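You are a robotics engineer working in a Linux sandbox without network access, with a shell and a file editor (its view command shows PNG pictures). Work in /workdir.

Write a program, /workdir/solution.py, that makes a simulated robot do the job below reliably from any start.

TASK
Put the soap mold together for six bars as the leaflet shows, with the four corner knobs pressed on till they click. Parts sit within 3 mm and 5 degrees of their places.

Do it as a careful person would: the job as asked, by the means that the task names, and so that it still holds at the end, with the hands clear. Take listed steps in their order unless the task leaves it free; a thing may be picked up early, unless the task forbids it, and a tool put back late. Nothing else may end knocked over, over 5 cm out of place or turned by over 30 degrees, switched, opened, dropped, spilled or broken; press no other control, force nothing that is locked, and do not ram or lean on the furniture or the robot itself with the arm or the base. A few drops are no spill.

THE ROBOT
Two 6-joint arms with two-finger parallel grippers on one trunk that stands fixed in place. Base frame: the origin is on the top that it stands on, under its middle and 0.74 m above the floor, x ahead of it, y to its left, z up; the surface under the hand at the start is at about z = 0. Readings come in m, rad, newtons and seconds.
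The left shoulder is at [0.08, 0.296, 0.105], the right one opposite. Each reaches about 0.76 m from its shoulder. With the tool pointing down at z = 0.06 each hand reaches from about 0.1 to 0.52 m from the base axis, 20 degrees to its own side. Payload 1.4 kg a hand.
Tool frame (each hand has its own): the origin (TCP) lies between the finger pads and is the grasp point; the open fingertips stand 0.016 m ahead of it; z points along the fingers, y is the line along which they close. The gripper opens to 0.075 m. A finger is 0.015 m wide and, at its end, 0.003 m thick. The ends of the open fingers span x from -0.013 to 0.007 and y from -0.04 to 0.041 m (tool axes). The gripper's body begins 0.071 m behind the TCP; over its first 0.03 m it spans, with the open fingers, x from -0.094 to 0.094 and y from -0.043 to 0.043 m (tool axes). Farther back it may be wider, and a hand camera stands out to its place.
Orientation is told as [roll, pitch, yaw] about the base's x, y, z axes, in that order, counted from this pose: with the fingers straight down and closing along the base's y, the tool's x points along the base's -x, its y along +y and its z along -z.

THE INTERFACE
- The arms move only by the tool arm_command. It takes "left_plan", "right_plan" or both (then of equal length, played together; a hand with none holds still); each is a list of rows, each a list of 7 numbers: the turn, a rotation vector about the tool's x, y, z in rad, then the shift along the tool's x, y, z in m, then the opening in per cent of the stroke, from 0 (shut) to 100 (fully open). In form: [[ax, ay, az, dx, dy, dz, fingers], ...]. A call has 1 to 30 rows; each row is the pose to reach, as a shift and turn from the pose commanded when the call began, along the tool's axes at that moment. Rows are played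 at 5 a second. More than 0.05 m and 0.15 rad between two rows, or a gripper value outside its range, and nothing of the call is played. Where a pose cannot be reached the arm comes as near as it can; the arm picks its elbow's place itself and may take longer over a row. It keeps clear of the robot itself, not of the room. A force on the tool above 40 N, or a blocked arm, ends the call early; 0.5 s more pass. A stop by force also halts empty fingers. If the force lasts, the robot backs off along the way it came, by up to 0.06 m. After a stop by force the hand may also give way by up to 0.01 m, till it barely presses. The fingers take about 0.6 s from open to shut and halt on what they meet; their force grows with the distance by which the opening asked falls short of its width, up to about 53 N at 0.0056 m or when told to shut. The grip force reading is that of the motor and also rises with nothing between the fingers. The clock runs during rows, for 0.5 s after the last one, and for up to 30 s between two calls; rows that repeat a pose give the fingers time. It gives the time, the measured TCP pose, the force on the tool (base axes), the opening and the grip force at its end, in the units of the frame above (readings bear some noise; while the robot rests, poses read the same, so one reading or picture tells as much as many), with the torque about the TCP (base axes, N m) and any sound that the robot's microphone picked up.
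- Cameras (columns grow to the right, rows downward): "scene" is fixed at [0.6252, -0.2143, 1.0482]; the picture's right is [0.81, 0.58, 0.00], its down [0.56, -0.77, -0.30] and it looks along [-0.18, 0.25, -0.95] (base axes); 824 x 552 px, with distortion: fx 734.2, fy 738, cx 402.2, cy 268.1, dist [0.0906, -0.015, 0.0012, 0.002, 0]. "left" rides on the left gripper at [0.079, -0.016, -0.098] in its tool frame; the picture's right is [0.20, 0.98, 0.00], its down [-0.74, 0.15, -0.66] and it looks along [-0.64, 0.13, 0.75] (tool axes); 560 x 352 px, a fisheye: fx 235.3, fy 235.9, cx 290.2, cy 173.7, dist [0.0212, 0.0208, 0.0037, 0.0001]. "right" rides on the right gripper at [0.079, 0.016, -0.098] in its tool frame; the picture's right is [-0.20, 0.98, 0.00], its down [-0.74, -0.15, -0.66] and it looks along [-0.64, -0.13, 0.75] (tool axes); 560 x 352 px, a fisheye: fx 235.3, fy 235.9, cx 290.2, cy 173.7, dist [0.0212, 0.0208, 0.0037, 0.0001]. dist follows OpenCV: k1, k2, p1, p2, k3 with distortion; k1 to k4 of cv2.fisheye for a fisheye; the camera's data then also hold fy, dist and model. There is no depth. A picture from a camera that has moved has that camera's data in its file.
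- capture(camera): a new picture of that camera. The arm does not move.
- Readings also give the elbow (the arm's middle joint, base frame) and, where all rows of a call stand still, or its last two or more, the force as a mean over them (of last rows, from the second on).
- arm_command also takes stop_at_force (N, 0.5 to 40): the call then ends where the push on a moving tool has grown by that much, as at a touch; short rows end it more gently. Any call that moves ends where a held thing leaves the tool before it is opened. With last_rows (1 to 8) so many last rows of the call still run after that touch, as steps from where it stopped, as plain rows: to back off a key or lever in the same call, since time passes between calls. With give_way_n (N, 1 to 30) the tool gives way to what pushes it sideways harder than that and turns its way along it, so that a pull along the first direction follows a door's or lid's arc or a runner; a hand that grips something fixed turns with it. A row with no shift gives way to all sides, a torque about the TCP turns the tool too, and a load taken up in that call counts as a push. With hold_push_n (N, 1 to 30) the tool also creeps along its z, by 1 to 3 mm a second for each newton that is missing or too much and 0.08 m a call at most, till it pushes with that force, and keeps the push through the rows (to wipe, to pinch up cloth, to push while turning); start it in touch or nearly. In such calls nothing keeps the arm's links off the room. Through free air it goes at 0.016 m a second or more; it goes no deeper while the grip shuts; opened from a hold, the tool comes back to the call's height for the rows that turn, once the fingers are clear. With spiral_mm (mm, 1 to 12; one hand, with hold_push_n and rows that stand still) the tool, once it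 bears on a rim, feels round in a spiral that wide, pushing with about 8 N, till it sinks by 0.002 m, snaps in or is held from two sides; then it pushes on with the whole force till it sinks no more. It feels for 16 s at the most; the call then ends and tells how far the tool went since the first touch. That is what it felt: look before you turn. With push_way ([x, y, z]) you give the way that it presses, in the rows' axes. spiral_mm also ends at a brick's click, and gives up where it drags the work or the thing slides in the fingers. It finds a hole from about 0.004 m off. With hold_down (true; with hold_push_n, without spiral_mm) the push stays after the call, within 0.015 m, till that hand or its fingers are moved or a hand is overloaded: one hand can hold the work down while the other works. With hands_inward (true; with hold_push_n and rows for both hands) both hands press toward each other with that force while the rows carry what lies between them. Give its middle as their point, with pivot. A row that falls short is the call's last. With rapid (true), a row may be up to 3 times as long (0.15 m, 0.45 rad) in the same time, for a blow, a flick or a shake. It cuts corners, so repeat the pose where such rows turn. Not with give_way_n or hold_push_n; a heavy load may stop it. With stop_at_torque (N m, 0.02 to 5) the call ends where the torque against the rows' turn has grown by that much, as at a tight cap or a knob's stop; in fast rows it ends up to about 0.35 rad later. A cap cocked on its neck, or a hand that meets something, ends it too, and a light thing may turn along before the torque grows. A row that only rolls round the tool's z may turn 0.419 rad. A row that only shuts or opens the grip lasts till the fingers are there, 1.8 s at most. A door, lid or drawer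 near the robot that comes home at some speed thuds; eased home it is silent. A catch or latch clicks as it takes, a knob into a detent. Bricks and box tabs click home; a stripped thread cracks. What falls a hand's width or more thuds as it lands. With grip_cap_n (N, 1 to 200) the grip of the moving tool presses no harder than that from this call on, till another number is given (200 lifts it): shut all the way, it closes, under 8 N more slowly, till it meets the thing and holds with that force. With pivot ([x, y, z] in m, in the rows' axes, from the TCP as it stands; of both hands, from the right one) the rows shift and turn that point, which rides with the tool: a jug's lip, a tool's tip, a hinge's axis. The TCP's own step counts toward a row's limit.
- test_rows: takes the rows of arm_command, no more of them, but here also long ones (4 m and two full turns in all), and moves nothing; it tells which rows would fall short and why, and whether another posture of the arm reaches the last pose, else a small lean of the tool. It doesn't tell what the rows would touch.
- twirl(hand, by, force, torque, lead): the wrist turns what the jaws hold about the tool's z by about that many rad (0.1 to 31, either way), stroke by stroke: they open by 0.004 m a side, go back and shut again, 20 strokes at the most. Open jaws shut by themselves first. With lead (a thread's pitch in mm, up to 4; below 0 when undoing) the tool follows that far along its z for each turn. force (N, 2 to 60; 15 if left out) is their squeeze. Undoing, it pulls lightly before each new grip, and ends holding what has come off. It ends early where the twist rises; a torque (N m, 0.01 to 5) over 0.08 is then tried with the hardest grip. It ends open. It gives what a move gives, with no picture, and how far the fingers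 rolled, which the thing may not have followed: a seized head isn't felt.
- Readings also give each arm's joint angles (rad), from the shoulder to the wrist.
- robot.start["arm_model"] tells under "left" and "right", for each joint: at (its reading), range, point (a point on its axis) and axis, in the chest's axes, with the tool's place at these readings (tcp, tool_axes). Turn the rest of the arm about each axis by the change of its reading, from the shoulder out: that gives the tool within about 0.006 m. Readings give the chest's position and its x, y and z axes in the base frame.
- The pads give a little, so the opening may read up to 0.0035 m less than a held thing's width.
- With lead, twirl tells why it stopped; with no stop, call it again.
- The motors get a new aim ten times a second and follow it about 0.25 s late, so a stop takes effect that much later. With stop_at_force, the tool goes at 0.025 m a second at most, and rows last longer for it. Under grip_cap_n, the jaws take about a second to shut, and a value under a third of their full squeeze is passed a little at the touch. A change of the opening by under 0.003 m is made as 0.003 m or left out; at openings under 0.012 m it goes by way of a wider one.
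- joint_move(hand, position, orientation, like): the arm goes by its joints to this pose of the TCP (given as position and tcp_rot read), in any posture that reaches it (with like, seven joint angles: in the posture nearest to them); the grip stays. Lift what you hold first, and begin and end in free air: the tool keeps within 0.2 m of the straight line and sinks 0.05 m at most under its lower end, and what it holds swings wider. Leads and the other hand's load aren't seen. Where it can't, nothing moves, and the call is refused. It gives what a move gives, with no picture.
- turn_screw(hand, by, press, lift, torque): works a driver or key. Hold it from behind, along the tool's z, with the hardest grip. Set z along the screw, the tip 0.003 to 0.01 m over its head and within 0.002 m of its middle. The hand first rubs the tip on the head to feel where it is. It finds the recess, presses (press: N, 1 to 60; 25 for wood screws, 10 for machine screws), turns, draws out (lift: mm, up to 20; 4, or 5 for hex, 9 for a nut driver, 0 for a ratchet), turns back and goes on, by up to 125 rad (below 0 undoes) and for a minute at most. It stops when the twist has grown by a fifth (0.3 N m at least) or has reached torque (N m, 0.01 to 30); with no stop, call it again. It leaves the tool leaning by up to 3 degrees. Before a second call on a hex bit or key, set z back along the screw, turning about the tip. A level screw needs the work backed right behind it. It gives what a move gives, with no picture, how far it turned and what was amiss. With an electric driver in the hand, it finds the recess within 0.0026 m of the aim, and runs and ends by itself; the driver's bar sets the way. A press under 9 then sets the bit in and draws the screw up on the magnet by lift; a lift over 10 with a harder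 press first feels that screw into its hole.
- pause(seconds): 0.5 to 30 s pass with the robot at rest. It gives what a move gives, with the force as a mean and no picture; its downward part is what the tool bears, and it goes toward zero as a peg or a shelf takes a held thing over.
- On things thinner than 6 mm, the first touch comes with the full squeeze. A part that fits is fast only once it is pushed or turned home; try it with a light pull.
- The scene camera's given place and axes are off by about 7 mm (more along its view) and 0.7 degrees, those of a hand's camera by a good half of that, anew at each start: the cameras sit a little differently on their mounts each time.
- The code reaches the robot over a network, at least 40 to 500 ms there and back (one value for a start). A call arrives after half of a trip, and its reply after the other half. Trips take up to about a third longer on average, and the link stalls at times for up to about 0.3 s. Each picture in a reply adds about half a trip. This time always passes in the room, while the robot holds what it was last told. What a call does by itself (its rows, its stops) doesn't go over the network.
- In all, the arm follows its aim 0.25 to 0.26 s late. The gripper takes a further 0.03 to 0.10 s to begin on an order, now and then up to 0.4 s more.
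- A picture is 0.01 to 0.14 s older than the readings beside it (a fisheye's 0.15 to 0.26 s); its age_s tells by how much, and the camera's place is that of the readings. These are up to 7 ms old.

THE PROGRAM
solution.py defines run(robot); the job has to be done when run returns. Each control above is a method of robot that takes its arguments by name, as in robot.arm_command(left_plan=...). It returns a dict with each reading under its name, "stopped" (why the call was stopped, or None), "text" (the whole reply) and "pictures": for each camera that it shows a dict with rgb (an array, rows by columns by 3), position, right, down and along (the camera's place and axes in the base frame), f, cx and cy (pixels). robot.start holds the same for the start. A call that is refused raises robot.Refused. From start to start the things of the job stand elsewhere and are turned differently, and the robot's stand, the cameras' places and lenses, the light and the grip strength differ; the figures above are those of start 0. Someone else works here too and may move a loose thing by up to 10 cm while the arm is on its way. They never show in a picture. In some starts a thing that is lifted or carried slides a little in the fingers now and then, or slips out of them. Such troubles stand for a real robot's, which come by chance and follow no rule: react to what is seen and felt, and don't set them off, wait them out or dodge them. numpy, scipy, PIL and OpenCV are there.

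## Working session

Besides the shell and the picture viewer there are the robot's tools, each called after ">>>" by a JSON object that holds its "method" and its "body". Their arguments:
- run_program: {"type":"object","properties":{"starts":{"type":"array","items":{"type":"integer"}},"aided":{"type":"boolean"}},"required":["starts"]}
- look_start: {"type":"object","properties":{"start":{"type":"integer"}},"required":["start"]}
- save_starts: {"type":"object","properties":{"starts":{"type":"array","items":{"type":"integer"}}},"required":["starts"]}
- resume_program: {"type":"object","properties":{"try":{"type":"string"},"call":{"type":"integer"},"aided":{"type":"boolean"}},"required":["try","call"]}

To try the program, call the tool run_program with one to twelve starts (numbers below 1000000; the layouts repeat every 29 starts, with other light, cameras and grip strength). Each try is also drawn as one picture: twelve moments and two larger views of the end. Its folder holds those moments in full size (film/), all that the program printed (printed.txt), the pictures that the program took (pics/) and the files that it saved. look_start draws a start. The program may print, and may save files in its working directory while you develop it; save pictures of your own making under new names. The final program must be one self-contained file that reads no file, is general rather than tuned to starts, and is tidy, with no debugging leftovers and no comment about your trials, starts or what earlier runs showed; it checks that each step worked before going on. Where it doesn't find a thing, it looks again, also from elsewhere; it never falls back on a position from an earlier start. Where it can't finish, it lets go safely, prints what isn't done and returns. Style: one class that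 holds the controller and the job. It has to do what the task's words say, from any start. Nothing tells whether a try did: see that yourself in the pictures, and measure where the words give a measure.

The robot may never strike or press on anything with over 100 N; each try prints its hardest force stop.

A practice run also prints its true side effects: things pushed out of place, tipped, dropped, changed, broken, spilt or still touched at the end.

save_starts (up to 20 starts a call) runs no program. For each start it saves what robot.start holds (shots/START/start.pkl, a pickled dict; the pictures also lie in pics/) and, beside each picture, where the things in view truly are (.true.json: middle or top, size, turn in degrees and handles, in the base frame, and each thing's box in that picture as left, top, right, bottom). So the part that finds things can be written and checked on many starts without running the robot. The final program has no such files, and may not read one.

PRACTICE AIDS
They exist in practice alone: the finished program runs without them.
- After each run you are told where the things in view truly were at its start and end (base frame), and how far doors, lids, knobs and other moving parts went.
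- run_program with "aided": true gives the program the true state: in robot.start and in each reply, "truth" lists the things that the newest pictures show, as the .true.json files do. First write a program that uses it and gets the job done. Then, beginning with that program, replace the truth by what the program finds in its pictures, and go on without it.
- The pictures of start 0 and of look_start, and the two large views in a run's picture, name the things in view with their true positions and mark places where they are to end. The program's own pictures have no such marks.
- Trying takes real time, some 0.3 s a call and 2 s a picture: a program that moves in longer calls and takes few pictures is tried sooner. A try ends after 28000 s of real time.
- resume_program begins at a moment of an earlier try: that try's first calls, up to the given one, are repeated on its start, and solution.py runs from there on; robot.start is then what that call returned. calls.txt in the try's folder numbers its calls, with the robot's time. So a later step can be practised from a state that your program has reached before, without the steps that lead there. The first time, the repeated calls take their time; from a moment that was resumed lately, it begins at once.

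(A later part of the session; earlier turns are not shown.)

```bash
cd /workdir && sed -n 1,400p src/d_job.py
```

```text
    # ------------------------------------------------------------ planning

    def waiting(self, kind):
        """The parts of a kind that are not in the mold yet."""
        return [name for name in self.things() if name.startswith(kind) and self.frames[name].parent != 'base']

    def free_seats(self, kind):
        taken = [self.frames[name].rest[:3, 3] for name in self.on('base') if name.startswith(kind)]
        return [seat for seat in SEATS[kind] if all(norm(seat[:3, 3] - place) > 0.01 for place in taken)]

    def ranked(self, options):
        """Options, which begin with their merit, from the best on. After setbacks chance has a growing say."""
        whims = 0.03 * self.setbacks * self.random.random(len(options))
        return [options[index] for index in np.argsort(-whims - [option[0] for option in options])]

    def hover_ease(self, hand, tools, height=HOVER):
        return np.minimum(self.ease(hand, tools), self.ease(hand, shift(z=height) @ tools))

    def plate_ease(self, hand, kind, poses):
        """How easily a hand holds a plate at, and hovering over, some poses: by pose, end and tilt."""
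        return self.hover_ease(hand, poses[..., None, None, :, :] @ plate_grips(kind)) - 0.1 * abs(TILTS - 35 * DEG)

    def facing(self):
        """The long board's frame turned so that its x points to the nearer shoulder, and that side's hand."""
        board = self.pose('long board')
        hand = min(SIDE, key=lambda hand: norm(root_of(hand) - board[:3, 3]))
        return max(board @ HALF_TURNS, key=lambda pose: pose[:3, X] @ (root_of(hand) - pose[:3, 3])), hand

    def pull_needed(self):
        """The least shift and turn of the long board after which a hand takes its plates easily, and that hand."""
        def fetching(moves, steepest):
            eases = np.array([self.plate_ease(hand, part[:-2], moves @ self.pose(part)) for part in parts])
            return eases[..., TILTS < steepest].max((-1, -2)).min(0)

        (board, hand), parts = self.facing(), self.on('long board')
        if not parts or fetching(EYE, 51 * DEG) > (COMFORT if self.board_home is None else 0.06):
            return EYE, hand
        length, heading, turn = (mesh(range(30, 220, 15), range(-24, 25, 8), range(-15, 16, 3)) * [MM, DEG, DEG]).T
        moves = board @ planar(length * np.cos(heading), length * np.sin(heading), turn) @ inv(board)
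        room = self.room_at(carry(moves @ board, rim_of('long board')), ['long board', *parts, *self.family('base')])
        merit = np.minimum(fetching(moves, 46 * DEG), 0.25) + 8 * np.minimum(room.min(1), 0.018)
        return moves[(merit - 0.5 * length - 0.25 * abs(heading - turn / 4) - 0.04 * abs(turn)).argmax()], hand

    def workability(self, bases, pull):
        """How easily the hardest of the remaining steps is done, for some poses of the base."""
        eases = []
        for kind in PLATES:
            parts = [(pull if self.frames[name].parent == 'long board' else EYE) @ self.pose(name)
                     for name in self.waiting(kind) if self.frames[name].parent in STANDS]
            fetch = {hand: self.plate_ease(hand, kind, np.array(parts)).max(1).min(0) if parts else 1 for hand in SIDE}
            eases += [np.max([np.minimum(self.plate_ease(hand, kind, bases @ seat), fetch[hand]) for hand in SIDE],
                             (0, 2, 3)) for seat in self.free_seats(kind)]
        for seat in self.free_seats('knob'):
            tops = (bases @ seat)[:, :3, 3] + [0, 0, 0.03]
            tools = {hand: pinching(tops, heading_to(hand, tops), 25 * DEG) for hand in SIDE}
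            eases.append(np.max([self.ease(hand, tools[hand]) for hand in SIDE], 0))
        return np.min(eases, 0)

    def base_room(self, bases):
        """How far the base is from other things and from the table's sides."""
        rim = carry(bases, rim_of('base'))
        return np.minimum(self.room_at(rim, ['base'] + self.on('base')), 0.355 - abs(rim[..., Y])).min(-1)

    def fetch_room(self, bases, pull):
        """How far the base is from where the long board is to go, and from the hand that takes its plates there."""
        rim = carry(inv(pull @ self.facing()[0]) @ bases, rim_of('base'))
        return distance_to(FETCH_ZONE, rim).min(-1) + (not self.on('long board'))

    def base_is_handy(self, pull):
        """Whether the base can stay where it is. The demands fall with each tow, and once the work has begun."""
        base = self.pose('base')[None]
        demand = 0.06 if self.on('base') else max(COMFORT - 0.03 * (self.tows + 1), 0.06)
        room = -0.01 if pull is EYE else 0.005
        return self.workability(base, pull)[0] > demand and self.fetch_room(base, pull)[0] > room

    def handles(self):
        """Where the base can be towed by: a point on it, the tool's headings there and the width to grip."""
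        walls = [self.frames[name].rest for name in self.on('base') if 'wall' in name]
        if walls:
            return [(wall[:3, 3] + [0, 0, 0.042], yaw_of(wall @ HALF_TURNS), 6 * MM) for wall in walls]
        return [((post - 2 * MM * np.sign(post)) * [1, 1, 0] + [0, 0, 0.057], HEADINGS[::6], 24 * MM) for post in POSTS]

    def plan_tow(self, pull):
        """The tow that brings the base nearest to a good place: hand, grip, its width, the way and its likely end."""
        base = self.pose('base')
        places = mesh(np.arange(0.24, 0.6, 0.02), np.arange(-0.26, 0.3, 0.02), np.arange(0, 180, 10) * DEG)
        places = places[piecewise(lambda some: self.fetch_room(planar(*some.T), pull), places) > 0.025]
        places = places[piecewise(lambda some: self.base_room(planar(*some.T)), places) > 0.025]
        merit = piecewise(lambda some: self.workability(planar(*some.T), pull), places)
        places = places[merit >= min(merit.max() - 0.03, COMFORT + 0.03)]
        moves = mesh(np.arange(-0.3, 0.31, 0.025), np.arange(-0.3, 0.31, 0.025), (-1, 0, 1))
        moves = moves[(norm(moves[:, :2], axis=1) > 0.02) & (norm(moves[:, :2], axis=1) < 0.31)]

        def miss(ends):
            off = np.hypot(norm(ends[:, None, :2, 3] - places[:, :2], axis=2),
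                           0.25 * wrap(yaw_of(ends)[:, None] - places[:, 2], np.pi))
            return np.sort(off, 1)[:, :6].mean(1)

        def crowding(point, moves):
            return sum(np.maximum(0.015 - self.base_room(towed(base, point, moves, swing)), 0).max(1)
                       for swing in (0.8, 1.15, 1.5))

        options = []
        for handle in self.handles():
            ways = towed(base, handle[0], moves)
            costs = piecewise(miss, ways[:, -1]) + 0.05 * norm(moves[:, :2], axis=1) + 0.01 * abs(moves[:, 2])
            some = np.argsort(costs)[:400]
            costs = costs[some] + 2 * piecewise(lambda few: crowding(handle[0], few), moves[some], 100)
            options += [(-cost, handle, way, twist) for cost, way, twist in zip(costs, ways[some], moves[some, 2])]
        for _, handle, way, twist in sorted(options, key=lambda option: -option[0]):
            about = shift(*handle[0])
            leads = way @ about @ spin(Z, twist * np.minimum(np.arange(1, len(way) + 1) * 10, 22) * DEG) @ inv(about)
            hand, grip = self.tow_grip(handle, leads)
            if hand:
                return hand, grip, handle[2], leads, way[-1]
        raise RuntimeError('there is no way to bring the base within reach')

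    def tow_grip(self, handle, way):
        """A free hand and a grip on a handle with which it can follow the base along a way."""
        base, (point, headings, width) = self.pose('base'), handle
        grips = shift(*point) @ pointing(*mesh(headings, np.arange(0, 51, 5) * DEG).T)
        poses = np.r_[(shift(z=0.05) @ base)[None], base[None], way[1::3], shift(z=0.03) @ way[-1:]]
        options = [(min(ease, 0.3) - 0.2 * grip[Z, X] ** 2, hand, grip) for hand in SIDE if not self.on(hand)
                   for ease, grip in zip(self.ease(hand, poses[:, None] @ grips).min(0), grips) if ease > 0.1]
        for _, hand, grip in self.ranked(options):
            joints = joints_for(hand, poses @ grip)
            if (self.clearance(hand, joints[:2], width + SPARE).min() > 0.006
                    and self.clearance(hand, joints, width, self.family('base')).min() > 0.015):
                return hand, grip
        return None, None

    def plan_plate(self, kind):
        """The hand, the plate of a kind and the grip with which one gets into the mold most easily."""
        options, grips = [], plate_grips(kind)
        for hand, part, seat in product(SIDE, self.waiting(kind), self.free_seats(kind)):
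            fetch = self.plate_ease(hand, kind, self.pose(part))
            place = self.plate_ease(hand, kind, self.pose('base') @ seat)
            for end, way, tilt in product(range(2), range(2), range(len(TILTS))):
                ease = min(fetch[end, tilt], place[way, tilt])
                if ease > 0:
                    options.append((min(ease, 0.3) - 0.15 * abs(TILTS[tilt] - 35 * DEG), hand, part, grips[end, tilt],
                                    self.pose('base') @ seat @ grips[way, tilt]))
        for _, hand, part, grip, last in self.ranked(options):
            tools = shift(z=[[0], [HOVER]]) @ np.array([self.pose(part) @ grip, last])
            if self.clearance(hand, joints_for(hand, tools), 0.02, [part]).min() > 2 * MM:
                return hand, part, grip
        raise RuntimeError(f'no hand reaches both a {kind} and its place')

    def choose_seat(self, hand, part):
        """Puts the frame 'seat' where the held part goes most easily into the mold. Tells whether there is a place."""
        options, knob = [], part in KNOBS
        for seat, turn in product(self.free_seats(part[:-2]), spin(Z, HEADINGS) if knob else HALF_TURNS):
            tool = self.pose('base') @ seat @ turn @ inv(self.pose(part, hand))
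            joints, ease = joints_for(hand, tool), self.hover_ease(hand, tool, 0.04 if knob else HOVER)
            room = self.clearance(hand, joints, max(self.gap(hand), 0.02), [part]) if ease > 0.01 else -1
            if room > 0:
                options.append((ease + 20 * min(room, 0.004) - 0.1 * knob * abs(joints[5]), seat @ turn))
        if options:
            self.add('seat', 'base', self.ranked(options)[0][1], spread(0, 0))
        return bool(options)

    def seating(self, hand, kind, grips):
        """For some grips on a plate, how easily a hand brings it to a free seat."""
        seats = np.concatenate([self.pose('base') @ seat @ HALF_TURNS for seat in self.free_seats(kind)])
        return self.hover_ease(hand, seats[:, None] @ grips).max(0)

    def plan_pick(self, part):
        """The hand and the grip with which a plate that lies about is best picked up."""
        kind, options = part[:-2], []
        grips = loose_grips(kind)
        tools = self.pose(part) @ grips
        ways = np.array([backed(tools, 5 * MM), backed(tools, 0.055), shift(z=0.06) @ tools])
        for hand, edges in product(SIDE, (False, True)):
            ease = self.ease(hand, ways).min(0)
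            some = np.flatnonzero((ease > 0.03) & (by_edges(grips) == edges) & (tools[:, Z, Z] < 0.2))
            joints = joints_for(hand, ways[:2, some])
            room = self.clearance(hand, joints, EDGE_GAP if edges else FACE_GAP, [part]).min(0, initial=1)
            ready = well_held(kind, grips[some]) & (self.seating(hand, kind, grips[some]) > 0.05)
            passed = self.seating(OTHER[hand], kind, plate_grips(kind).reshape(-1, 4, 4)).max() > 0.05
            merits = (np.minimum(ease[some], 0.2) + 20 * np.minimum(room, 0.005) + np.where(ready, 0.3, 0.15 * passed)
                      - 0.1 * edges * abs(grips[some, X, Z]))
            options += [(merits[k], hand, grips[some[k]], ready[k]) for k in np.flatnonzero(room > -MM)]
        if not options:
            raise RuntimeError(f'no hand gets at the {part}')
        options = self.ranked(options)[:25]
        return next(((hand, grip) for _, hand, grip, ready in options if ready or self.plan_handover(hand, part, grip)),
                    options[0][1:3])

    def plan_handover(self, giver, part, held):
        """Where one hand, with a given grip, holds a plate out, and the usual grip for the other hand; or None."""
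        taker, grips = OTHER[giver], plate_grips(part[:-2]).reshape(-1, 4, 4)
        poses = shift(*self.random.uniform((0.2, -0.15, 0.17), (0.45, 0.15, 0.33), (12000, 3)).T)
        poses[:, :3, :3] = Rotation.from_quat(self.random.standard_normal((len(poses), 4))).as_matrix()
        gives = poses @ held @ shift(z=[[0], [-0.05]])
        ease = self.ease(giver, gives).min(0)
        poses, gives, ease = poses[ease > 0.15], gives[:, ease > 0.15], ease[ease > 0.15]
        takes = poses[:, None] @ shift(z=[[[0]], [[0.055]]]) @ grips
        ease = np.minimum(self.ease(taker, takes).min(0), ease[:, None])
        merits = np.minimum(ease, 0.4) + 2 * self.seating(taker, part[:-2], grips).clip(0, 0.15)
        merits += 3 * norm(grips[:, :3, 3] - held[:3, 3], axis=1).clip(0, 0.07)
        for _, pose, grip in self.ranked([(merits[index], *index) for index in zip(*np.nonzero(ease > 0.15))])[:200]:
            giving, taking = joints_for(giver, gives[:, pose]), joints_for(taker, takes[:, pose, grip])
            if (self.clearance(giver, giving, OPEN, [part], taking[0]).min() > 2 * MM
                    and min(self.clearance(taker, taking, gap, [part], giving[0]).min() for gap in (0, 0.034)) > 2 * MM
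                    and self.room_at(carry(poses[pose], PLATES[part[:-2]].inside), [part]).min() > 0.06):
                return gives[0, pose], grips[grip]

    # ------------------------------------------------------------ making room to work

    def reach_for(self, hand, name, grip, gap, height):
        """Opens the fingers and brings them down to a grip on a thing, looking from above and from close by."""
        def over(distance):
            if host or name == 'base':
                return self.pose(name) @ shift(z=distance) @ grip
            return backed(self.pose(name) @ grip, distance)

        host, self.opening[hand] = self.frames[name].parent, 100 * gap / OPEN
        self.travel(hand, over(height), alone=host not in SIDE)
        self.look(hand, name, wide=True)
        self.steer(hand, over(0.55 * height))
        self.look(hand, name)
        self.steer(hand, over(0.006))
        for _ in range(3):
            miss = self.steer(hand, over(0))
            if miss < 1.5 * MM:
                break
        log('     reach miss', ((self.pose(hand) - self.pose(name) @ grip)[:3, 3] / MM).round(1))
        if miss > (4 if name in KNOBS else 6) * MM:
            self.barred[hand] += [self.aim(hand, over(0))] * (hand in self.adrift)
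            raise RuntimeError(f'the {hand} hand does not get at the {name}')

    def close_on(self, hand, name, width):
        self.widths[hand] = width
        self.set_gap(hand, 0)
        if not self.holds(hand):
            raise RuntimeError(f'the {hand} hand has not got hold of the {name}')

    def holds(self, hand):
        return max(self.widths[hand] - 3.5 * MM, 1.5 * MM) < self.gap(hand) < self.widths[hand] + 3 * MM

    def tow_base(self, pull):
        """Tows the base towards a place where the remaining steps are within easy reach."""
        hand, grip, width, way, end = self.plan_tow(pull)
        self.reach_for(hand, 'base', grip, width + SPARE, 0.05)
        self.close_on(hand, 'base', width)
        tools = shift(z=0.004) @ way @ grip
        move = (tools[-1] - tools[0])[:3, 3]
        log('   tow plan', end[:2, 3], round(yaw_of(end) / DEG), 'from', self.pose('base')[:2, 3], round(yaw_of(self.pose('base')) / DEG))
        self.tows += 1
        self.follow(hand, self.aim(hand, np.r_[tools, shift(*move / norm(move) * 0.028) @ tools[-1:]]), 0.012, 3)
        self.relax(hand)
        self.set_gap(hand, width + SPARE)
        self.add('base', None, end, spread(FLAT + (8,), (15, 15, 0.2)))
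        self.rise(hand, 0.05)

    def pull_board(self, hand, pull):
        """Draws the long board within reach by the near end of one of its plates."""
        options = []
        for part, turn, tilt in product(self.on('long board'), HALF_TURNS, np.arange(30, 61, 3) * DEG):
            grip = turn @ shift(0.014 - self.frames[part].shape.half, 0, 0.042) @ pointing(0, tilt)
            tools = shift(z=[0, 0.035]) @ self.pose(part) @ grip
            ease = min(*self.ease(hand, tools) + [0, 0.03], 0.15)
            room = min(*self.clearance(hand, joints_for(hand, tools), 0.04, [part]), 0.006)
            options.append((ease + 20 * room - 0.2 * tilt, part, grip))
        _, part, grip = self.ranked(options)[0]
        self.board_home = self.pose('long board') if self.board_home is None else self.board_home
        self.take(hand, part, grip, 0.04, 0.035)
        try:
            self.drag(hand, part, pull @ self.pose('long board'))
            self.glide(hand, self.pose('long board') @ self.in_clips(part) @ inv(self.pose(part, hand)))
            self.relax(hand)
            self.set_gap(hand, 0.03)
        finally:
            self.add(part, 'long board', self.in_clips(part), 2 * IN_CLIPS)
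            self.add('long board', None, level(self.pose('long board')), spread(FLAT + (2,), (4, 4, 0.2)))
        self.rise(hand, 0.05)

    def in_clips(self, part):
        """The upright pose of a plate on its board, as far along its clips as it is now."""
        board, stand = clips_of(part)
        return stand @ shift((inv(stand) @ self.pose(part, board))[X, 3])

    def drag(self, hand, part, goal):
        """Leans the held plate till it jams in its clips and draws the board to a goal with it, a stretch a look."""
        lean, lead = LEAN, np.zeros(3)
        log('   pull', goal[:2, 3], round(yaw_of(goal) / DEG), 'from', self.pose('long board')[:2, 3], round(yaw_of(self.pose('long board')) / DEG))
        for stretch in range(10):
            board, stand, start = level(self.pose('long board')), self.in_clips(part), self.pose(part)[:3, 3]
            left = norm(((goal - board) @ stand)[:2, 3])
            if left < 0.008 or abs(stand[X, 3]) > 0.035:
                return
            turn = np.clip(2 * wrap(yaw_of(goal) - yaw_of(board)), -8 * DEG, 8 * DEG)
            step = ((goal - board) @ stand)[:3, 3] * min(1, 0.035 / left)
            leant = shift(*lead) @ board @ stand @ spin(Z, turn) @ spin(X, lean * np.sign(stand[Y, 3]))
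            tools = shift(*np.outer([1] if stretch else [0, 1], step).T) @ leant @ inv(self.pose(part, hand))
            self.follow(hand, self.aim(hand, tools) + windup(hand, self.joints[hand], start, [0, 0, -3.5]), 0.008, 2)
            moved = (self.pose(part)[:3, 3] - start) * [1, 1, 0]
            self.add('long board', None, level(self.pose(part)) @ inv(level(stand)), spread((0.7, 0.3, 2), (8, 3, 0.5)))
            self.look(hand, 'long board')
            lead = np.clip(lead + 0.6 * (step - moved), -0.025, 0.025)
            now = self.pose(part, 'long board')
            log('     drag', round(lean / DEG, 1), (moved / MM).round(0), (lead / MM).round(0), (to_vector(inv(stand) @ now) / spread(1, 1)).round(1), 'x', round(now[X, 3] / MM), (to_vector(self.pose('long board')) / spread(1, 1)).round(1), self.reading[hand + '_force'])
            if now[Z, 3] > BOARD_TOP + 5 * MM:
                lean -= 1.5 * DEG
            elif abs(now[X, 3] - stand[X, 3]) > 6 * MM:
                lean += 2 * DEG

    def straying(self, board):
        """How far a pose of the long board is from its own place, a turn by 30 degrees counting like 5 cm."""
        home = board if self.board_home is None else self.board_home
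        return np.hypot(norm((board - home)[:2, 3]), 0.1 * wrap(yaw_of(board) - yaw_of(home), np.pi))

    def plan_push(self):
        """The hand and the tool's way that push the long board back, and where it will end; or None if none helps."""
        board, options = self.pose('long board'), []
        if self.straying(board) < 0.035:
            return None
        move = (self.board_home - board)[:3, 3]
        front = max(HALF_TURNS, key=lambda turn: (board @ turn)[:3, X] @ move)
        for short in (0, 0.008, 0.016, 0.024):
            ways = [pushed(board @ front, norm(move) - short, turn) for turn in np.arange(-30, 31, 2) * DEG]
            way = min(ways, key=lambda way: self.straying(way[-1]))
            turn, gain = wrap(yaw_of(way[-1]) - yaw_of(way[0])), self.straying(board) - self.straying(way[-1])
            tips = way @ shift(-0.115, np.clip(-0.085 * turn, -0.022, 0.022), 4 * MM)
            tips = np.r_[tips[:1] @ shift(-0.018), tips[1:] @ spin(Z, 0.15 * turn), tips[-1:] @ shift(0.004)]
            for hand, first, last in product(SIDE, PRESS_TILTS, TILTS[:6]):
                tilts = last + (first - last) * np.linspace(1, 0, len(tips)) ** 2
                tools = tips @ pointing(0, tilts) @ shift(-4 * MM, 0, -16 * MM)
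                ease = min(self.ease(hand, tools).min(), self.ease(hand, shift(z=0.04) @ tools[0]), 0.15)
                if ease > 0.02 and gain > 0.01:
                    room = self.clearance(hand, joints_for(hand, shift(z=0.003) @ tools), OPEN, ['long board']).min()
                    merit = ease + 20 * min(room, 0.002) - 0.1 * (first + last) + 4 * gain
                    options += [(merit, hand, tools, way[-1] @ front)] * int(room > -2 * MM)
        return self.ranked(options)[0][1:] if options else None

    def push_board(self, hand, tools, end):
        """Pushes the long board along a way with the tips of the open fingers."""
        board = self.pose('long board')
        log('   push', hand, np.arccos(-tools[[0, -1], 2, 2]) / DEG, self.ease(hand, tools).min(), 'to', end[:2, 3], round(yaw_of(end) / DEG), 'home', self.board_home[:2, 3], round(yaw_of(self.board_home) / DEG))
        self.opening[hand] = 100
        self.travel(hand, shift(z=0.04) @ tools[0])
        self.look(hand, 'long board')
        tools = self.pose('long board') @ inv(board) @ tools
        self.steer(hand, shift(z=0.01) @ tools[0])
        self.steer(hand, tools[0])
        self.follow(hand, self.aim(hand, tools[1:]) + self.trim[hand], 0.012)
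        self.glide(hand, backed(self.pose(hand), 0.025))
        self.add('long board', None, end, spread(FLAT + (4,), (15, 10, 0.2)))
        self.rise(hand, 0.05)

    # ------------------------------------------------------------ taking and placing

    def take(self, hand, part, grip, gap, height=0.055):
        """Grips a part; from then on it rides with the hand, squared up between the pads."""
        self.reach_for(hand, part, grip, gap, height)
        error = to_vector(self.pose(part, hand) @ grip)
        self.close_on(hand, part, WIDTH if by_edges(grip) else self.frames[part].shape.thickness)
        square = spin(Z, wrap(np.arctan2(-grip[X, Y], grip[Y, Y]), np.pi)) if part in KNOBS else EYE
        self.add(part, hand, from_vector(error * [0, 1, 0, 1, 0, 1]) @ inv(grip) @ square, GRIPPED)

    def holding_at(self, hand, part, height, offset=EYE):
        """The tool poses that hold a part that high over its seat, and off it by some more."""
        return self.pose('seat') @ shift(z=height) @ offset @ inv(self.pose(part, hand))

    def offset(self, part):
        """How a part is turned and shifted against its seat."""
        return to_vector(self.pose(part, 'seat'))

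    def height(self, part):
        return self.offset(part)[5]

    def line_up(self, hand, part, height):
        """Brings a held part down to a height over its seat in steps, each making up for what the last one missed."""
        for above in np.array([11, 7, 3.5, 0]) * MM:
            self.steer(hand, self.holding_at(hand, part, height + above))
            if above == 7 * MM:
                self.look(hand, 'base')
        log('   aligned', (self.offset(part) / spread(1, 1)).round(1))

    def sway(self, hand, part, size):
        """Rubs a held part about over its seat under a light, straight push."""
        rows = np.arange(1, 31)[:, None]
        waves = np.sin(2 * np.pi * rows / [11, 9, 13, 15, 6.5, 4] + self.random.uniform(0, 6, 6))
        waves *= spread((0.3, 0.4, 0.4), (2, 2, 0.7)) * size * np.sqrt(abs(np.sin(np.pi * rows / len(rows))))
        joints = self.aim(hand, self.holding_at(hand, part, self.height(part), from_vector(waves)))
        self.follow(hand, joints + windup(hand, self.joints[hand], self.pose(part)[:3, 3], [0, 0, -2.5]))
        self.look(hand, 'base')

    def lower(self, hand, part, low):
        """Lets a held part down towards its seat, swaying it ever wider where it hangs. Tells whether it got low."""
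        stuck = 0
        while stuck < 4 and self.height(part) > low + 0.7 * MM * stuck:
            height = self.height(part)
            if stuck:
                self.sway(hand, part, stuck + 0.3)
            else:
                self.glide(hand, self.holding_at(hand, part, max(height - 0.01, low - 0.004)), 0.003)
            log('   down', stuck, (self.offset(part) / spread(1, 1)).round(1))
            stuck = 0 if height - self.height(part) > 2.5 * MM else stuck + 1
```

```bash
cd /workdir && sed -n 400,800p src/d_job.py; cat src/e_tail.py; cat dev/build.sh; cat dev/hook.py; cat dev/sumry.sh
```

```text
            stuck = 0 if height - self.height(part) > 2.5 * MM else stuck + 1
        return stuck < 4

    def let_go(self, hand, part, gap):
        """Leaves the held part in its seat in the mold and checks it."""
        self.set_gap(hand, gap)
        self.unchecked = hand, part, self.pose(hand, part), gap
        self.add(part, 'base', self.frames['seat'].rest, spread((1, 1, 0.5), (0.6, 0.6, 3)))
        self.rise(hand, 0.05)
        self.check()

    def check(self):
        """Looks whether the part that was put in last is home. A plate that stands high is taken out again."""
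        hand, part, grip, gap = self.unchecked
        if norm(self.pose(hand, part)[:3, 3]) > 0.15:
            self.travel(hand, shift(z=0.05) @ self.pose(part) @ grip)
        self.look(hand, part)
        self.unchecked = None
        log('   end', part, (self.offset(part) / spread(1, 1)).round(1))
        off = self.offset(part)
        if part not in KNOBS and off[5] + abs(off[Y]) * self.frames[part].shape.half > 3.5 * MM:
            self.take(hand, part, grip, gap)
            self.rise(hand, HOVER, 0.005)

    def deliver(self, hand, part):
        """Puts the held part where it belongs or, if it is badly held for that, sees to it that it is taken anew."""
        has_seat = self.choose_seat(hand, part)
        if self.setbacks > 3 and self.setbacks % 3 == 1:
            self.set_aside(hand, part)
        elif part in KNOBS:
            upright = has_seat and -0.05 < -self.holding_at(hand, part, 0)[Z, X] < 0.7
            self.put_on(hand, part) if upright else self.lay_down(hand, part)
        elif has_seat and self.insert(hand, part):
            self.let_go(hand, part, 0.02)
        else:
            self.hand_over(hand, part)

    def set_aside(self, hand, part):
        """Sets a held part down on a free spot of the table."""
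        boxes, held = self.frames[part].shape.boxes, self.pose(part, hand)
        corners = np.r_[carry(held, mesh(*zip(boxes[:, 0].min(0), boxes[:, 1].max(0)))), [[0, 0, 0.018]]]
        downs = pointing(0, np.arange(-35, 60, 3) * DEG)
        heights = carry(downs, corners)[..., Z]
        down = (heights[:, :-1].mean(1) - heights.min(1)).argmin()
        spots = mesh(np.arange(0.2, 0.56, 0.03), np.arange(-0.24, 0.25, 0.03), HEADINGS)
        tools = planar(*spots.T, MM - heights[down].min()) @ downs[down]
        tools, gap = tools[self.hover_ease(hand, tools, 0.05) > 0.15], min(self.gap(hand) + 0.018, OPEN)
        rooms = piecewise(lambda some: self.room_at(carry(some, corners), [part]).min(1), tools)
        for _, tool in self.ranked(list(zip(rooms, tools)))[:300]:
            if self.clearance(hand, joints_for(hand, shift(z=0.01) @ tool), gap) > 0.006:
                self.travel(hand, shift(z=0.05) @ tool)
                self.glide(hand, tool)
                self.set_gap(hand, gap)
                self.lose(part)
                return self.rise(hand, 0.07)
        raise RuntimeError(f'there is no place to set the {part} down')

    # ------------------------------------------------------------ the plates

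    def fit_plate(self, hand, part, grip, gap):
        board = self.frames[part].parent
        self.take(hand, part, grip, gap)
        self.relax(hand)
        if board:
            self.doubt(board, spread(FLAT + (1,), (2, 2, 0)))
        self.rise(hand, 0.025, 0.005)
        self.rise(hand, HOVER - 0.02)
        self.check_grip(self.snap(hand), part)
        self.deliver(hand, part)

    def insert(self, hand, part):
        """Lowers the held plate into its seat. Tells whether it is in; if not, it is lifted out."""
        if not well_held(part[:-2], self.pose(hand, part)):
            return False
        height, overs = 0.054, self.holding_at(hand, part, HOVER + np.array([0, 0.01, 0.02]))
        self.travel(hand, overs[np.count_nonzero(self.ease(hand, overs[1:]) > 0.06)])
        self.look(hand, 'base')
        for _ in range(3):
            if not well_held(part[:-2], self.pose(hand, part)):
                break
            self.line_up(hand, part, height)
            if self.lower(hand, part, 1.5 * MM) or self.height(part) < 8 * MM:
                self.relax(hand)
                return True
            height = self.height(part) + 8 * MM
        self.glide(hand, self.holding_at(hand, part, max(self.height(part), HOVER)), 0.005)
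        return False

    def hand_over(self, giver, part):
        """Passes the held plate to the other hand, which takes it with a usual grip."""
        plan, taker = self.plan_handover(giver, part, self.pose(giver, part)), OTHER[giver]
        if not plan:
            return self.set_aside(giver, part)
        log('   handover', (plan[0] @ self.pose(part, giver))[:3].round(2).tolist(), joints_for(giver, plan[0]))
        self.travel(giver, plan[0])
        self.check_grip(self.snap(giver), part)
        self.take(taker, part, plan[1], 0.034)
        self.set_gap(giver, min(self.gap(giver) + 0.022, OPEN))
        self.glide(giver, self.pose(giver) @ shift(z=-0.05))
        self.check_grip(self.snap(taker), part)
        self.park(giver)

    # ------------------------------------------------------------ the knobs

    def lead_way(self, hand, tools, gap):
        """The leeway of the commands that bring a tool down to some poses, as they have to lead it."""
        return self.leeway(hand, self.aim(hand, shift(z=-0.01) @ tools), gap)

    def knob_grips(self, hand, name, headings, tilts, lifts=(0,)):
        """Clear and easy tool poses that pinch a loose knob's rim: their merit, tilts against its axis and poses."""
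        pose = self.pose(name)
        axis = pose[:3, Z] * np.sign(pose[Z, Z] + 1e-9)
        lean = np.arccos(min(axis[Z], 1))
        own = shift(*pose[:3, 3]) @ spin(Z, np.arctan2(axis[Y], axis[X])) @ spin(Y, lean)
        headings, tilts, lifts = mesh(headings, tilts, lifts).T
        tools = shift(z=lifts) @ own @ pinching(np.zeros(3), headings, tilts, (3 + 4 * np.sin(lean) ** 2) * MM)
        ways = np.array([backed(tools, distance) for distance in (0, 0.025, 0.05)])
        ease = self.ease(hand, ways).min(0)
        some = np.flatnonzero((ease > 0.05) & (tools[:, Z, Z] < -0.65) & (abs(tools[:, Z, Y]) < 0.6))
        joints = joints_for(hand, ways[:, some])
        room, tight = (self.clearance(hand, joints, gap, [name]).min(0, initial=1) for gap in (KNOB_GAP, TIGHT_GAP))
        leeway = self.lead_way(hand, tools[some], TIGHT_GAP)
        merit = (np.minimum(ease[some], 0.3) + 15 * np.minimum(room - 0.004, 0) + 25 * np.minimum(leeway - 0.012, 0)
                 - 8 * lifts[some] - 0.15 * abs(tools[some, Z, Y]))
        return merit[tight > 0], tilts[some[tight > 0]], tools[some[tight > 0]]

    def pressing(self, hand):
        """For each tilt, how well a hand presses a knob onto the free post where that is easiest."""
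        places = np.array([(self.pose('base') @ seat)[:3, 3] for seat in self.free_seats('knob')])
        ease = self.hover_ease(hand, pinching(places, heading_to(hand, places), PRESS_TILTS[:, None]), 0.04)
        return np.minimum(ease.max(1), 0.25) - 0.3 * abs(PRESS_TILTS - 15 * DEG)

    def plan_knob(self, name):
        """The best way to take a knob that lies flat straight to a post: merit, hand and the tool's pose."""
        options = []
        for hand in SIDE if self.pose(name)[Z, Z] > 0.98 else ():
            merits = self.pressing(hand)
            for ease, tilt, tool in zip(*self.knob_grips(hand, name, HEADINGS, PRESS_TILTS)):
                merit = min(ease, merits[abs(PRESS_TILTS - tilt).argmin()]) - 0.01 * abs(joints_for(hand, tool)[5])
                options += [(merit, hand, tool)] * int(merit > 0.03)
        return self.ranked(options)[0] if options else (0, None, None)

    def laying_spots(self, name):
        """Free places on the boards from where a knob is easy to bring to a post."""
        grid = mesh(np.arange(-0.08, 0.081, 0.02), np.arange(-0.09, 0.091, 0.03), [0.024])
        spots = np.concatenate([carry(self.pose(board), grid) for board in STANDS])
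        spots = spots[self.room_at(spots + [0, 0, 0.026], [name]) > 0.0395]
        fetch = np.max([np.minimum(self.ease(hand, pinching(spots, heading_to(hand, spots), PRESS_TILTS[:, None])),
                                   self.pressing(hand)[:, None]).max(0) for hand in SIDE], 0)
        return spots[fetch > fetch.max() - 0.03]

    def layings(self, hand, held, spots):
        """Tool poses that set a knob, held in some pose, down on one of the spots as flat as may be, with merits."""
        downs = pointing(*mesh(HEADINGS, KNOB_TILTS).T)
        knobs = downs @ held
        lean = np.arccos(np.clip(knobs[:, Z, Z], -1, 1))
        lift = BOARD_TOP + knob_height(lean) + MM - knobs[:, Z, 3]
        some = np.flatnonzero(lean < lean.min() + 25 * DEG)
        spot = spots[self.random.integers(len(spots), size=len(some))]
        tools = shift(spot[:, X], spot[:, Y], lift[some]) @ downs[some]
        ease = self.hover_ease(hand, tools, 0.04)
        merits = np.minimum(ease, 0.2) - 0.3 * np.maximum(lean[some] - 10 * DEG, 0)
        return list(zip(merits[ease > 0.03], tools[ease > 0.03]))

    def can_lay(self, hand, name, tool):
        return self.clearance(hand, joints_for(hand, shift(z=3 * MM) @ tool), KNOB_GAP, [name]) > 0

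    def plan_relay(self, name):
        """The hand and the tool's pose with which a knob is best taken to be laid flat where it is easy to fetch."""
        spots, headings = self.laying_spots(name), np.r_[HEADINGS, HEADINGS + 7.5 * DEG]
        options = [(merit + min(ease - 0.2, 0), hand, tool, end) for hand in SIDE
                   for ease, _, tool in zip(*self.knob_grips(hand, name, headings, ANY_TILTS, (0, 3 * MM, 6 * MM)))
                   for merit, end in self.layings(hand, inv(tool) @ self.pose(name), spots)]
        for _, hand, tool, end in self.ranked(options):
            if self.can_lay(hand, name, end):
                return hand, tool
        raise RuntimeError(f'no hand gets at the {name}')

    def inspect(self, name):
        """Looks at a spotted knob from close by, with the hand that is likely to take it. Tells whether it is one."""
        (_, hand, tool), place = self.plan_knob(name), self.pose(name)[:3, 3]
        views = self.views_of(place, 0.065, KNOB_GAP)
        self.tried.append(place[:2])
        for _, hand, tool in self.ranked(views + ([(0.3, hand, backed(tool, 0.05))] if hand else []))[:1]:
            picture = self.view(hand, tool, KNOB_GAP)
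            if self.make_out(picture, name):
                self.tell_faces(picture, name)
                return True
        self.frames[name].shape = None
        return False

    def sightings(self):
        """The knobs that were spotted; then those that a new survey shows, then those that the hands' cameras show."""
        yield self.waiting('knob')
        self.survey()
        yield self.waiting('knob')
        for picture in self.lookouts():
            self.spot_knobs(picture)
            yield self.waiting('knob')

    def next_knob(self):
        """The handiest loose knob, seen from close by."""
        for names in self.sightings():
            for name in sorted(names, key=lambda name: self.tries_at(self.pose(name)[:3, 3]) - self.plan_knob(name)[0]):
                if self.inspect(name):
                    return name
        raise RuntimeError('no loose knob can be found')

    def tell_faces(self, picture, name):
        """Turns a knob's frame over if the picture shows that its hole is on the other side. Tells whether it did."""
        eye = self.pose(picture.camera, name)[:3, 3]
        wrong = abs(eye[Z]) > 0.4 * norm(eye) and self.hole_shows(picture, name) != (eye[Z] < 0)
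        if wrong:
            self.add(name, None, self.pose(name) @ spin(Y, np.pi), spread((3, 3, 0), 2))
        return wrong

    def fit_knob(self):
        """Takes the handiest knob: straight to a post if it can be, else to a better place."""
        name = self.next_knob()
        merit, hand, tool = self.plan_knob(name)
        log('   knob plan', name, round(merit, 2), hand, self.pose(name)[:3, 3], self.pose(name)[:3, 2])
        if hand:
            self.take_knob(hand, name, tool)
            return self.deliver(hand, name)
        for _ in range(2):
            hand, tool = self.plan_relay(name)
            self.travel(hand, backed(tool, 0.05))
            if not self.tell_faces(self.look(hand, name, wide=True), name):
                self.take_knob(hand, name, tool)
                return self.lay_down(hand, name)
        raise RuntimeError(f'it is not clear which way round the {name} lies')

    def take_knob(self, hand, name, tool):
        wide, tight = (min(self.clearance(hand, joints_for(hand, tool), gap, [name]), self.lead_way(hand, tool, gap))
                       for gap in (KNOB_GAP, TIGHT_GAP))
        gap = TIGHT_GAP if min(tight, 0.008) > wide + 2 * MM else KNOB_GAP
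        self.take(hand, name, inv(self.pose(name)) @ tool, gap, 0.05)
        self.tried.pop()
        tool = self.pose(hand)
        self.follow(hand, self.aim(hand, np.array([shift(z=0.008) @ tool, backed(tool, 0.045)])), 0.008)

    def lay_down(self, hand, name):
        """Sets the held knob down, as flat as may be, where it is easy to fetch."""
        spots = self.laying_spots(name)
        options = [option for _ in range(5) for option in self.layings(hand, self.pose(name, hand), spots)]
        end = next((tool for _, tool in self.ranked(options) if self.can_lay(hand, name, tool)), None)
        if end is None:
            raise RuntimeError(f'there is no place to lay the {name} down')
        self.travel(hand, shift(z=0.04) @ end)
        self.steer(hand, shift(z=0.01) @ end)
        self.glide(hand, end)
        self.set_gap(hand, KNOB_GAP)
        self.add(name, None, self.pose(name), spread(5, 3))
        self.rise(hand, 0.04)

    def put_on(self, hand, name):
        """Sets the held knob on its pin and presses it home."""
        self.travel(hand, self.holding_at(hand, name, 0.035))
        self.look(hand, 'base')
        self.heard = ''
        for _ in range(3):
            self.line_up(hand, name, 0.0135)
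            if self.lower(hand, name, 5 * MM) and self.press(hand, name):
                return self.let_go(hand, name, KNOB_GAP)
        self.rise(hand, 0.04)
        self.lay_down(hand, name)
        raise RuntimeError(f'the {name} does not go onto its pin')

    def clicked(self):
        return 'snap' in self.heard or 'click' in self.heard

    def press(self, hand, name):
        """Presses a held knob down its pin ever harder. Tells whether it has clicked."""
        joints, force = self.aim(hand, self.holding_at(hand, name, 0)), 0
        newton = windup(hand, joints, self.pose(name)[:3, 3], [0, 0, -1])
        while force < 36 and not self.clicked():
            self.follow(hand, joints + np.outer(force + np.linspace(0, 4, 4)[1:], newton))
            force += 4
        log('   pressed', force, self.clicked(), (self.offset(name) / spread(1, 1)).round(1), self.reading[hand + '_force'])
        self.follow(hand, joints + np.outer(np.linspace(force, 0, 8)[1:], newton))
        return self.clicked()

    # ------------------------------------------------------------ the job

    def left_to_do(self):
        return [kind for kind in SEATS for _ in self.free_seats(kind)]

    def advance(self):
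        """Does the step that the state of the job calls for. Tells whether there was one."""
        kinds, (pull, puller) = self.left_to_do(), self.pull_needed()
        loads = [(hand, part) for hand in SIDE for part in self.on(hand)]
        loose = [part for part in self.on(None) if kinds and part[:-2] == kinds[0] != 'knob']
        if self.unchecked:
            self.check()
        elif loose and not loads:
            hand, grip = self.plan_pick(loose[0])
            log('   pick', hand, grip[:3].round(3).tolist())
            self.fit_plate(hand, loose[0], grip, EDGE_GAP if by_edges(grip) else FACE_GAP)
        elif kinds and not self.base_is_handy(pull):
            self.tow_base(pull)
        elif loads:
            self.deliver(*loads[0])
        elif pull is not EYE:
            self.pull_board(puller, pull)
        elif kinds and kinds[0] in PLATES:
            self.fit_plate(*self.plan_plate(kinds[0]), 0.034)
        elif push := self.plan_push():
            self.push_board(*push)
        elif kinds:
            self.fit_knob()
        else:
            return False
        return True

    def withdraw(self, hand):
        """After a mishap: keeps a part that is still held, lets go of anything else and lifts the hand."""
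        for part in self.on(hand):
            if not self.holds(hand):
                self.lose(part)
        if not self.on(hand) and self.opening[hand] == 0:
            self.relax(hand)
            self.set_gap(hand, min(self.gap(hand) + 0.014, OPEN))
        for _ in range(3):
            if self.pose(hand)[Z, 3] > 0.13:
                return
            self.relax(hand)
            slants = mesh(*[(-0.6, -0.3, 0, 0.3, 0.6)] * 2, [1])
            ways = shift(*np.multiply.outer(slants.T, (0.015, 0.03, 0.05))) @ self.pose(hand)
            rooms = np.minimum(self.clearance(hand, joints_for(hand, ways)), 0.1 * self.ease(hand, ways)).clip(-1, 0.01)
            merits = 10 * (rooms.sum(1) - 0.01 * norm(slants[:, :2], axis=1))
            for _, end in self.ranked(list(zip(merits, ways[:, -1]))):
                if self.permitted(hand, end):
                    self.glide(hand, end)
                    break

    def give_up(self, reason):
        """Empties and parks the hands, and tells what is not done."""
        undone = [f'a {kind} is not in place' for kind in self.left_to_do()]
        if self.board_home is not None and self.straying(self.pose('long board')) > 0.05:
            undone.append('the long board is not back in its place')
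        for hand in SIDE:
            try:
                self.withdraw(hand)
                for part in self.on(hand):
                    self.set_aside(hand, part)
                self.park(hand)
            except Exception as error:
                undone.append(str(error))
        print(f"Gave up, as {reason or 'nothing brings the job on'}. Not done: {', '.join(undone)}.")

    def run(self):
        least, steps, mishap = np.inf, 0, None
        while self.setbacks < 8 and steps < 16:
            try:
                if 'right fingers' not in self.frames:
                    self.prepare()
                for hand in SIDE if mishap else ():
                    self.withdraw(hand)
                mishap = None
                self.survey()
                if not self.advance():
                    return print('The mold is put together.')
            except Exception as error:
                mishap = error
                self.setbacks += 1
                log('!! mishap', error)
                self.mishap_hook()
            steps += 1
            if len(self.left_to_do()) < least:
                least, steps, self.setbacks = len(self.left_to_do()), 0, 0
                self.barred, self.tried = {hand: [] for hand in SIDE}, []
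        self.give_up(mishap)


def run(robot):
    MoldAssembler(robot).run()
#!/bin/bash
cd /workdir
if [ "$1" = final ]; then cat src/[a-e]_*.py | grep -v -E '^ *(if .*: )?log\(|self\.mishap_hook\(\)' > solution.py; else cat src/[a-e]_*.py dev/hook.py $1 > solution.py; fi
python3 -m py_compile solution.py && wc -l solution.py


# ======== development hooks ========
import time as _time, traceback as _tb, pickle as _pk
np.set_printoptions(precision=3, suppress=True, linewidth=170)
cv2.setNumThreads(1)
_LOG = open('log.txt', 'w')
TRUTH = open('truth.txt', 'w')
TRACE = open('trace.txt', 'w')
def log(*a):
    print(*a, file=_LOG, flush=True)
def _overlay(m, pic, names, s=2):
    im = cv2.resize(np.uint8(pic.rgb[:, :, ::-1]), None, fx=s, fy=s, interpolation=cv2.INTER_CUBIC)
    for k, n in enumerate(names):
        p, st = m.outline(pic, n)
        if len(p):
            for u in m.imaged(pic, n, p, st).pixels:
                cv2.circle(im, (int((u[0] + .5) * s), int((u[1] + .5) * s)), 1,
                           [(0, 0, 255), (255, 0, 0), (0, 255, 255), (255, 0, 255)][k % 4], -1)
    return im
class _Rob:
    def __init__(s, r):
        s.r, s.start, s.Refused, s.n, s.truth = r, r.start, r.Refused, 0, r.start.get('truth')
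    def __getattr__(s, k):
        f = getattr(s.r, k)
        def g(**kw):
            rep = f(**kw)
            s.n += 1
            if 'truth' in rep and k == 'capture':
                s.truth = rep['truth']
                T = s.truth['things'] if isinstance(s.truth, dict) else s.truth
                print(s.n, kw['camera'], ' | '.join(f"{t['name']} {t.get('centre')} {t.get('yaw')} {t.get('tilt')}" for t in T), file=TRUTH, flush=True)
            if k == 'arm_command' and TRACE: print(s.n, round(rep['clock'], 1), *[x for h in SIDE if h + '_plan' in kw for x in (h, rep[h + '_position'], rep[h + '_tcp_rot'], rep[h + '_force'], rep[h + '_finger_gap'])], file=TRACE, flush=True)
            extra = [l for l in rep.get('text', '').split('\n') if any(w in l.lower() for w in ('sound', 'heard', 'click', 'thud', 'microph', 'short', 'slip'))]
            if extra or rep.get('stopped'): log(f'   #{s.n} {k}', rep.get('stopped'), extra)
            return rep
        return g
_Base = MoldAssembler
class MoldAssembler(_Base):
    count = 0
    def __init__(self, robot):
        _Base.__init__(self, _Rob(robot))
    def snap(self, camera):
        pic = _Base.snap(self, camera)
        pic.n = self.robot.n
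        return pic
    def dump(self, tag):
        d = {k: v for k, v in self.__dict__.items() if k not in ('robot', 'orderly', 'rnd', 'troubles')}
        d['orderly'] = None
        d['frames'] = {k: Data(slot=f.slot, parent=f.parent, rest=f.rest, shape=next((('P', a) for a, b in PLATES.items() if b is f.shape), None) or next((('S', a) for a, b in SHAPES.items() if b is f.shape), None) or (('K', 0) if f.shape is KNOB else None)) for k, f in self.frames.items()}
        _pk.dump(d, open(f'state_{tag}.pkl', 'wb'))
    def match(self, picture, names):
        if getattr(picture, 'dumped', 0) == 0 and DUMP:
            picture.dumped = 1
            self.dump(f'{picture.n:03d}')
            _pk.dump((picture.camera, picture.lens, names), open(f'pic_{picture.n:03d}.pkl', 'wb'))
        return _Base.match(self, picture, names)
    def learn(self, picture, names, fit=None):
        fit = fit or self.match(picture, names)
        good = _Base.learn(self, picture, names, fit)
        log(f'  #{picture.n} t={self.reading["clock"]:.0f} {picture.camera}:', ' '.join(f'{n.replace(" ", "_")}={fit.quality[n]:.2f}/{fit.counts[n]}' for n in names if fit.counts[n] > 7))
        cv2.imwrite(f'o{picture.n:03d}.jpg', _overlay(self, picture, names))
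        return good
    def mishap_hook(self):
        log(''.join(_tb.format_exc().split('\n')[-8:-2:3]))
        for c in ('scene', 'left', 'right'):
            if c == 'scene' or abs(self.joints[c] - self.homes[c]).max() > 0.1:
                p = self.snap(c)
                cv2.imwrite(f'm{p.n:03d}_{c}.jpg', _overlay(self, p, self.things()))
        self.mishaps = getattr(self, 'mishaps', 0) + 1
        if self.mishaps > MAX_MISHAPS: raise SystemError('too many mishaps')
    def look(self, hand, *needed, **kw):
        try:
            return _Base.look(self, hand, *needed, **kw)
        except RuntimeError:
            log('  look failed', needed)
            raise
def _traced(name):
    f = getattr(_Base, name)
    def g(self, *a, **k):
        t = _time.process_time()
        log(f'> {name} #{self.robot.n} t={self.reading["clock"]:.0f}', [x for x in a if isinstance(x, (str, int, float))])
        r = f(self, *a, **k)
        if name == 'survey':
            log('   at', ' | '.join(f'{n} {self.pose(n)[:2, 3]} {yaw_of(self.pose(n)) / DEG:.0f}' for n in list(SHAPES)[:3]), 'knobs', len(self.waiting('knob')))
        return r
    setattr(MoldAssembler, name, g)
for _n in ('survey', 'tow_base', 'pull_board', 'fit_plate', 'insert', 'reach_for', 'fit_knob', 'push_board', 'put_on', 'hand_over', 'set_aside', 'find_plate', 'lay_down', 'withdraw', 'inspect'):
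    if hasattr(_Base, _n): _traced(_n)
DUMP = True
MAX_MISHAPS = 9
def run(robot):
    m = MoldAssembler(robot)
    try:
        m.run()
    except Exception:
        log(_tb.format_exc())
        print(_tb.format_exc().split('\n')[-2])
        for c in ('scene', 'left', 'right'):
            p = m.snap(c)
            cv2.imwrite(f'fail_{c}.jpg', _overlay(m, p, m.things()))
    import resource; log('rss', resource.getrusage(0).ru_maxrss // 1024, 'calls', m.robot.n, 'clock', m.reading['clock'], 'cpu', _time.process_time())
def resumed(robot, run, n):
    """the assembler as it stood at picture call n of an earlier run"""
    m = MoldAssembler.__new__(MoldAssembler)
    m.__dict__.update(_pk.load(open(f'/workdir/runs/{run}/state_{n:03d}.pkl', 'rb')))
    for f in m.frames.values():
        f.shape = None if f.shape is None else {'P': PLATES, 'S': SHAPES, 'K': {0: KNOB}}[f.shape[0]][f.shape[1]]
    m.robot = _Rob(robot)
    m.robot.n = n
    return m
def true_of(m, word):
    T = m.robot.truth['things'] if isinstance(m.robot.truth, dict) else m.robot.truth
    return [(t['name'], t.get('centre'), t.get('yaw'), t.get('tilt')) for t in T if word in t['name']]
#!/bin/bash
# usage: sumry.sh RUN
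for d in /workdir/runs/$1_*; do
  echo "== $(basename $d) $(tail -1 $d/printed.txt | cut -c1-150) | $(tail -1 $d/log.txt | cut -c1-60)"
  echo "   tows $(grep -c '^> tow_base' $d/log.txt) pulls $(grep -c '^> pull_board' $d/log.txt) pushes $(grep -c '^> push_board' $d/log.txt) lays $(grep -c '^> lay_down' $d/log.txt) sways $(grep -c 'down [1-4]' $d/log.txt) press $(grep pressed $d/log.txt | awk '{printf "%s%s ",$2,($3=="True"?"":"!")}') ends $(grep '^   end' $d/log.txt | sed 's/.* \(-\?[0-9.]*\) *\]/\1/' | tr '\n' ' ')"
  grep -n -E "!!|#[0-9]+ (arm|joint).*(stopped|reach|thud|left|slip)" $d/log.txt | cut -c1-190 | head -8
done
```

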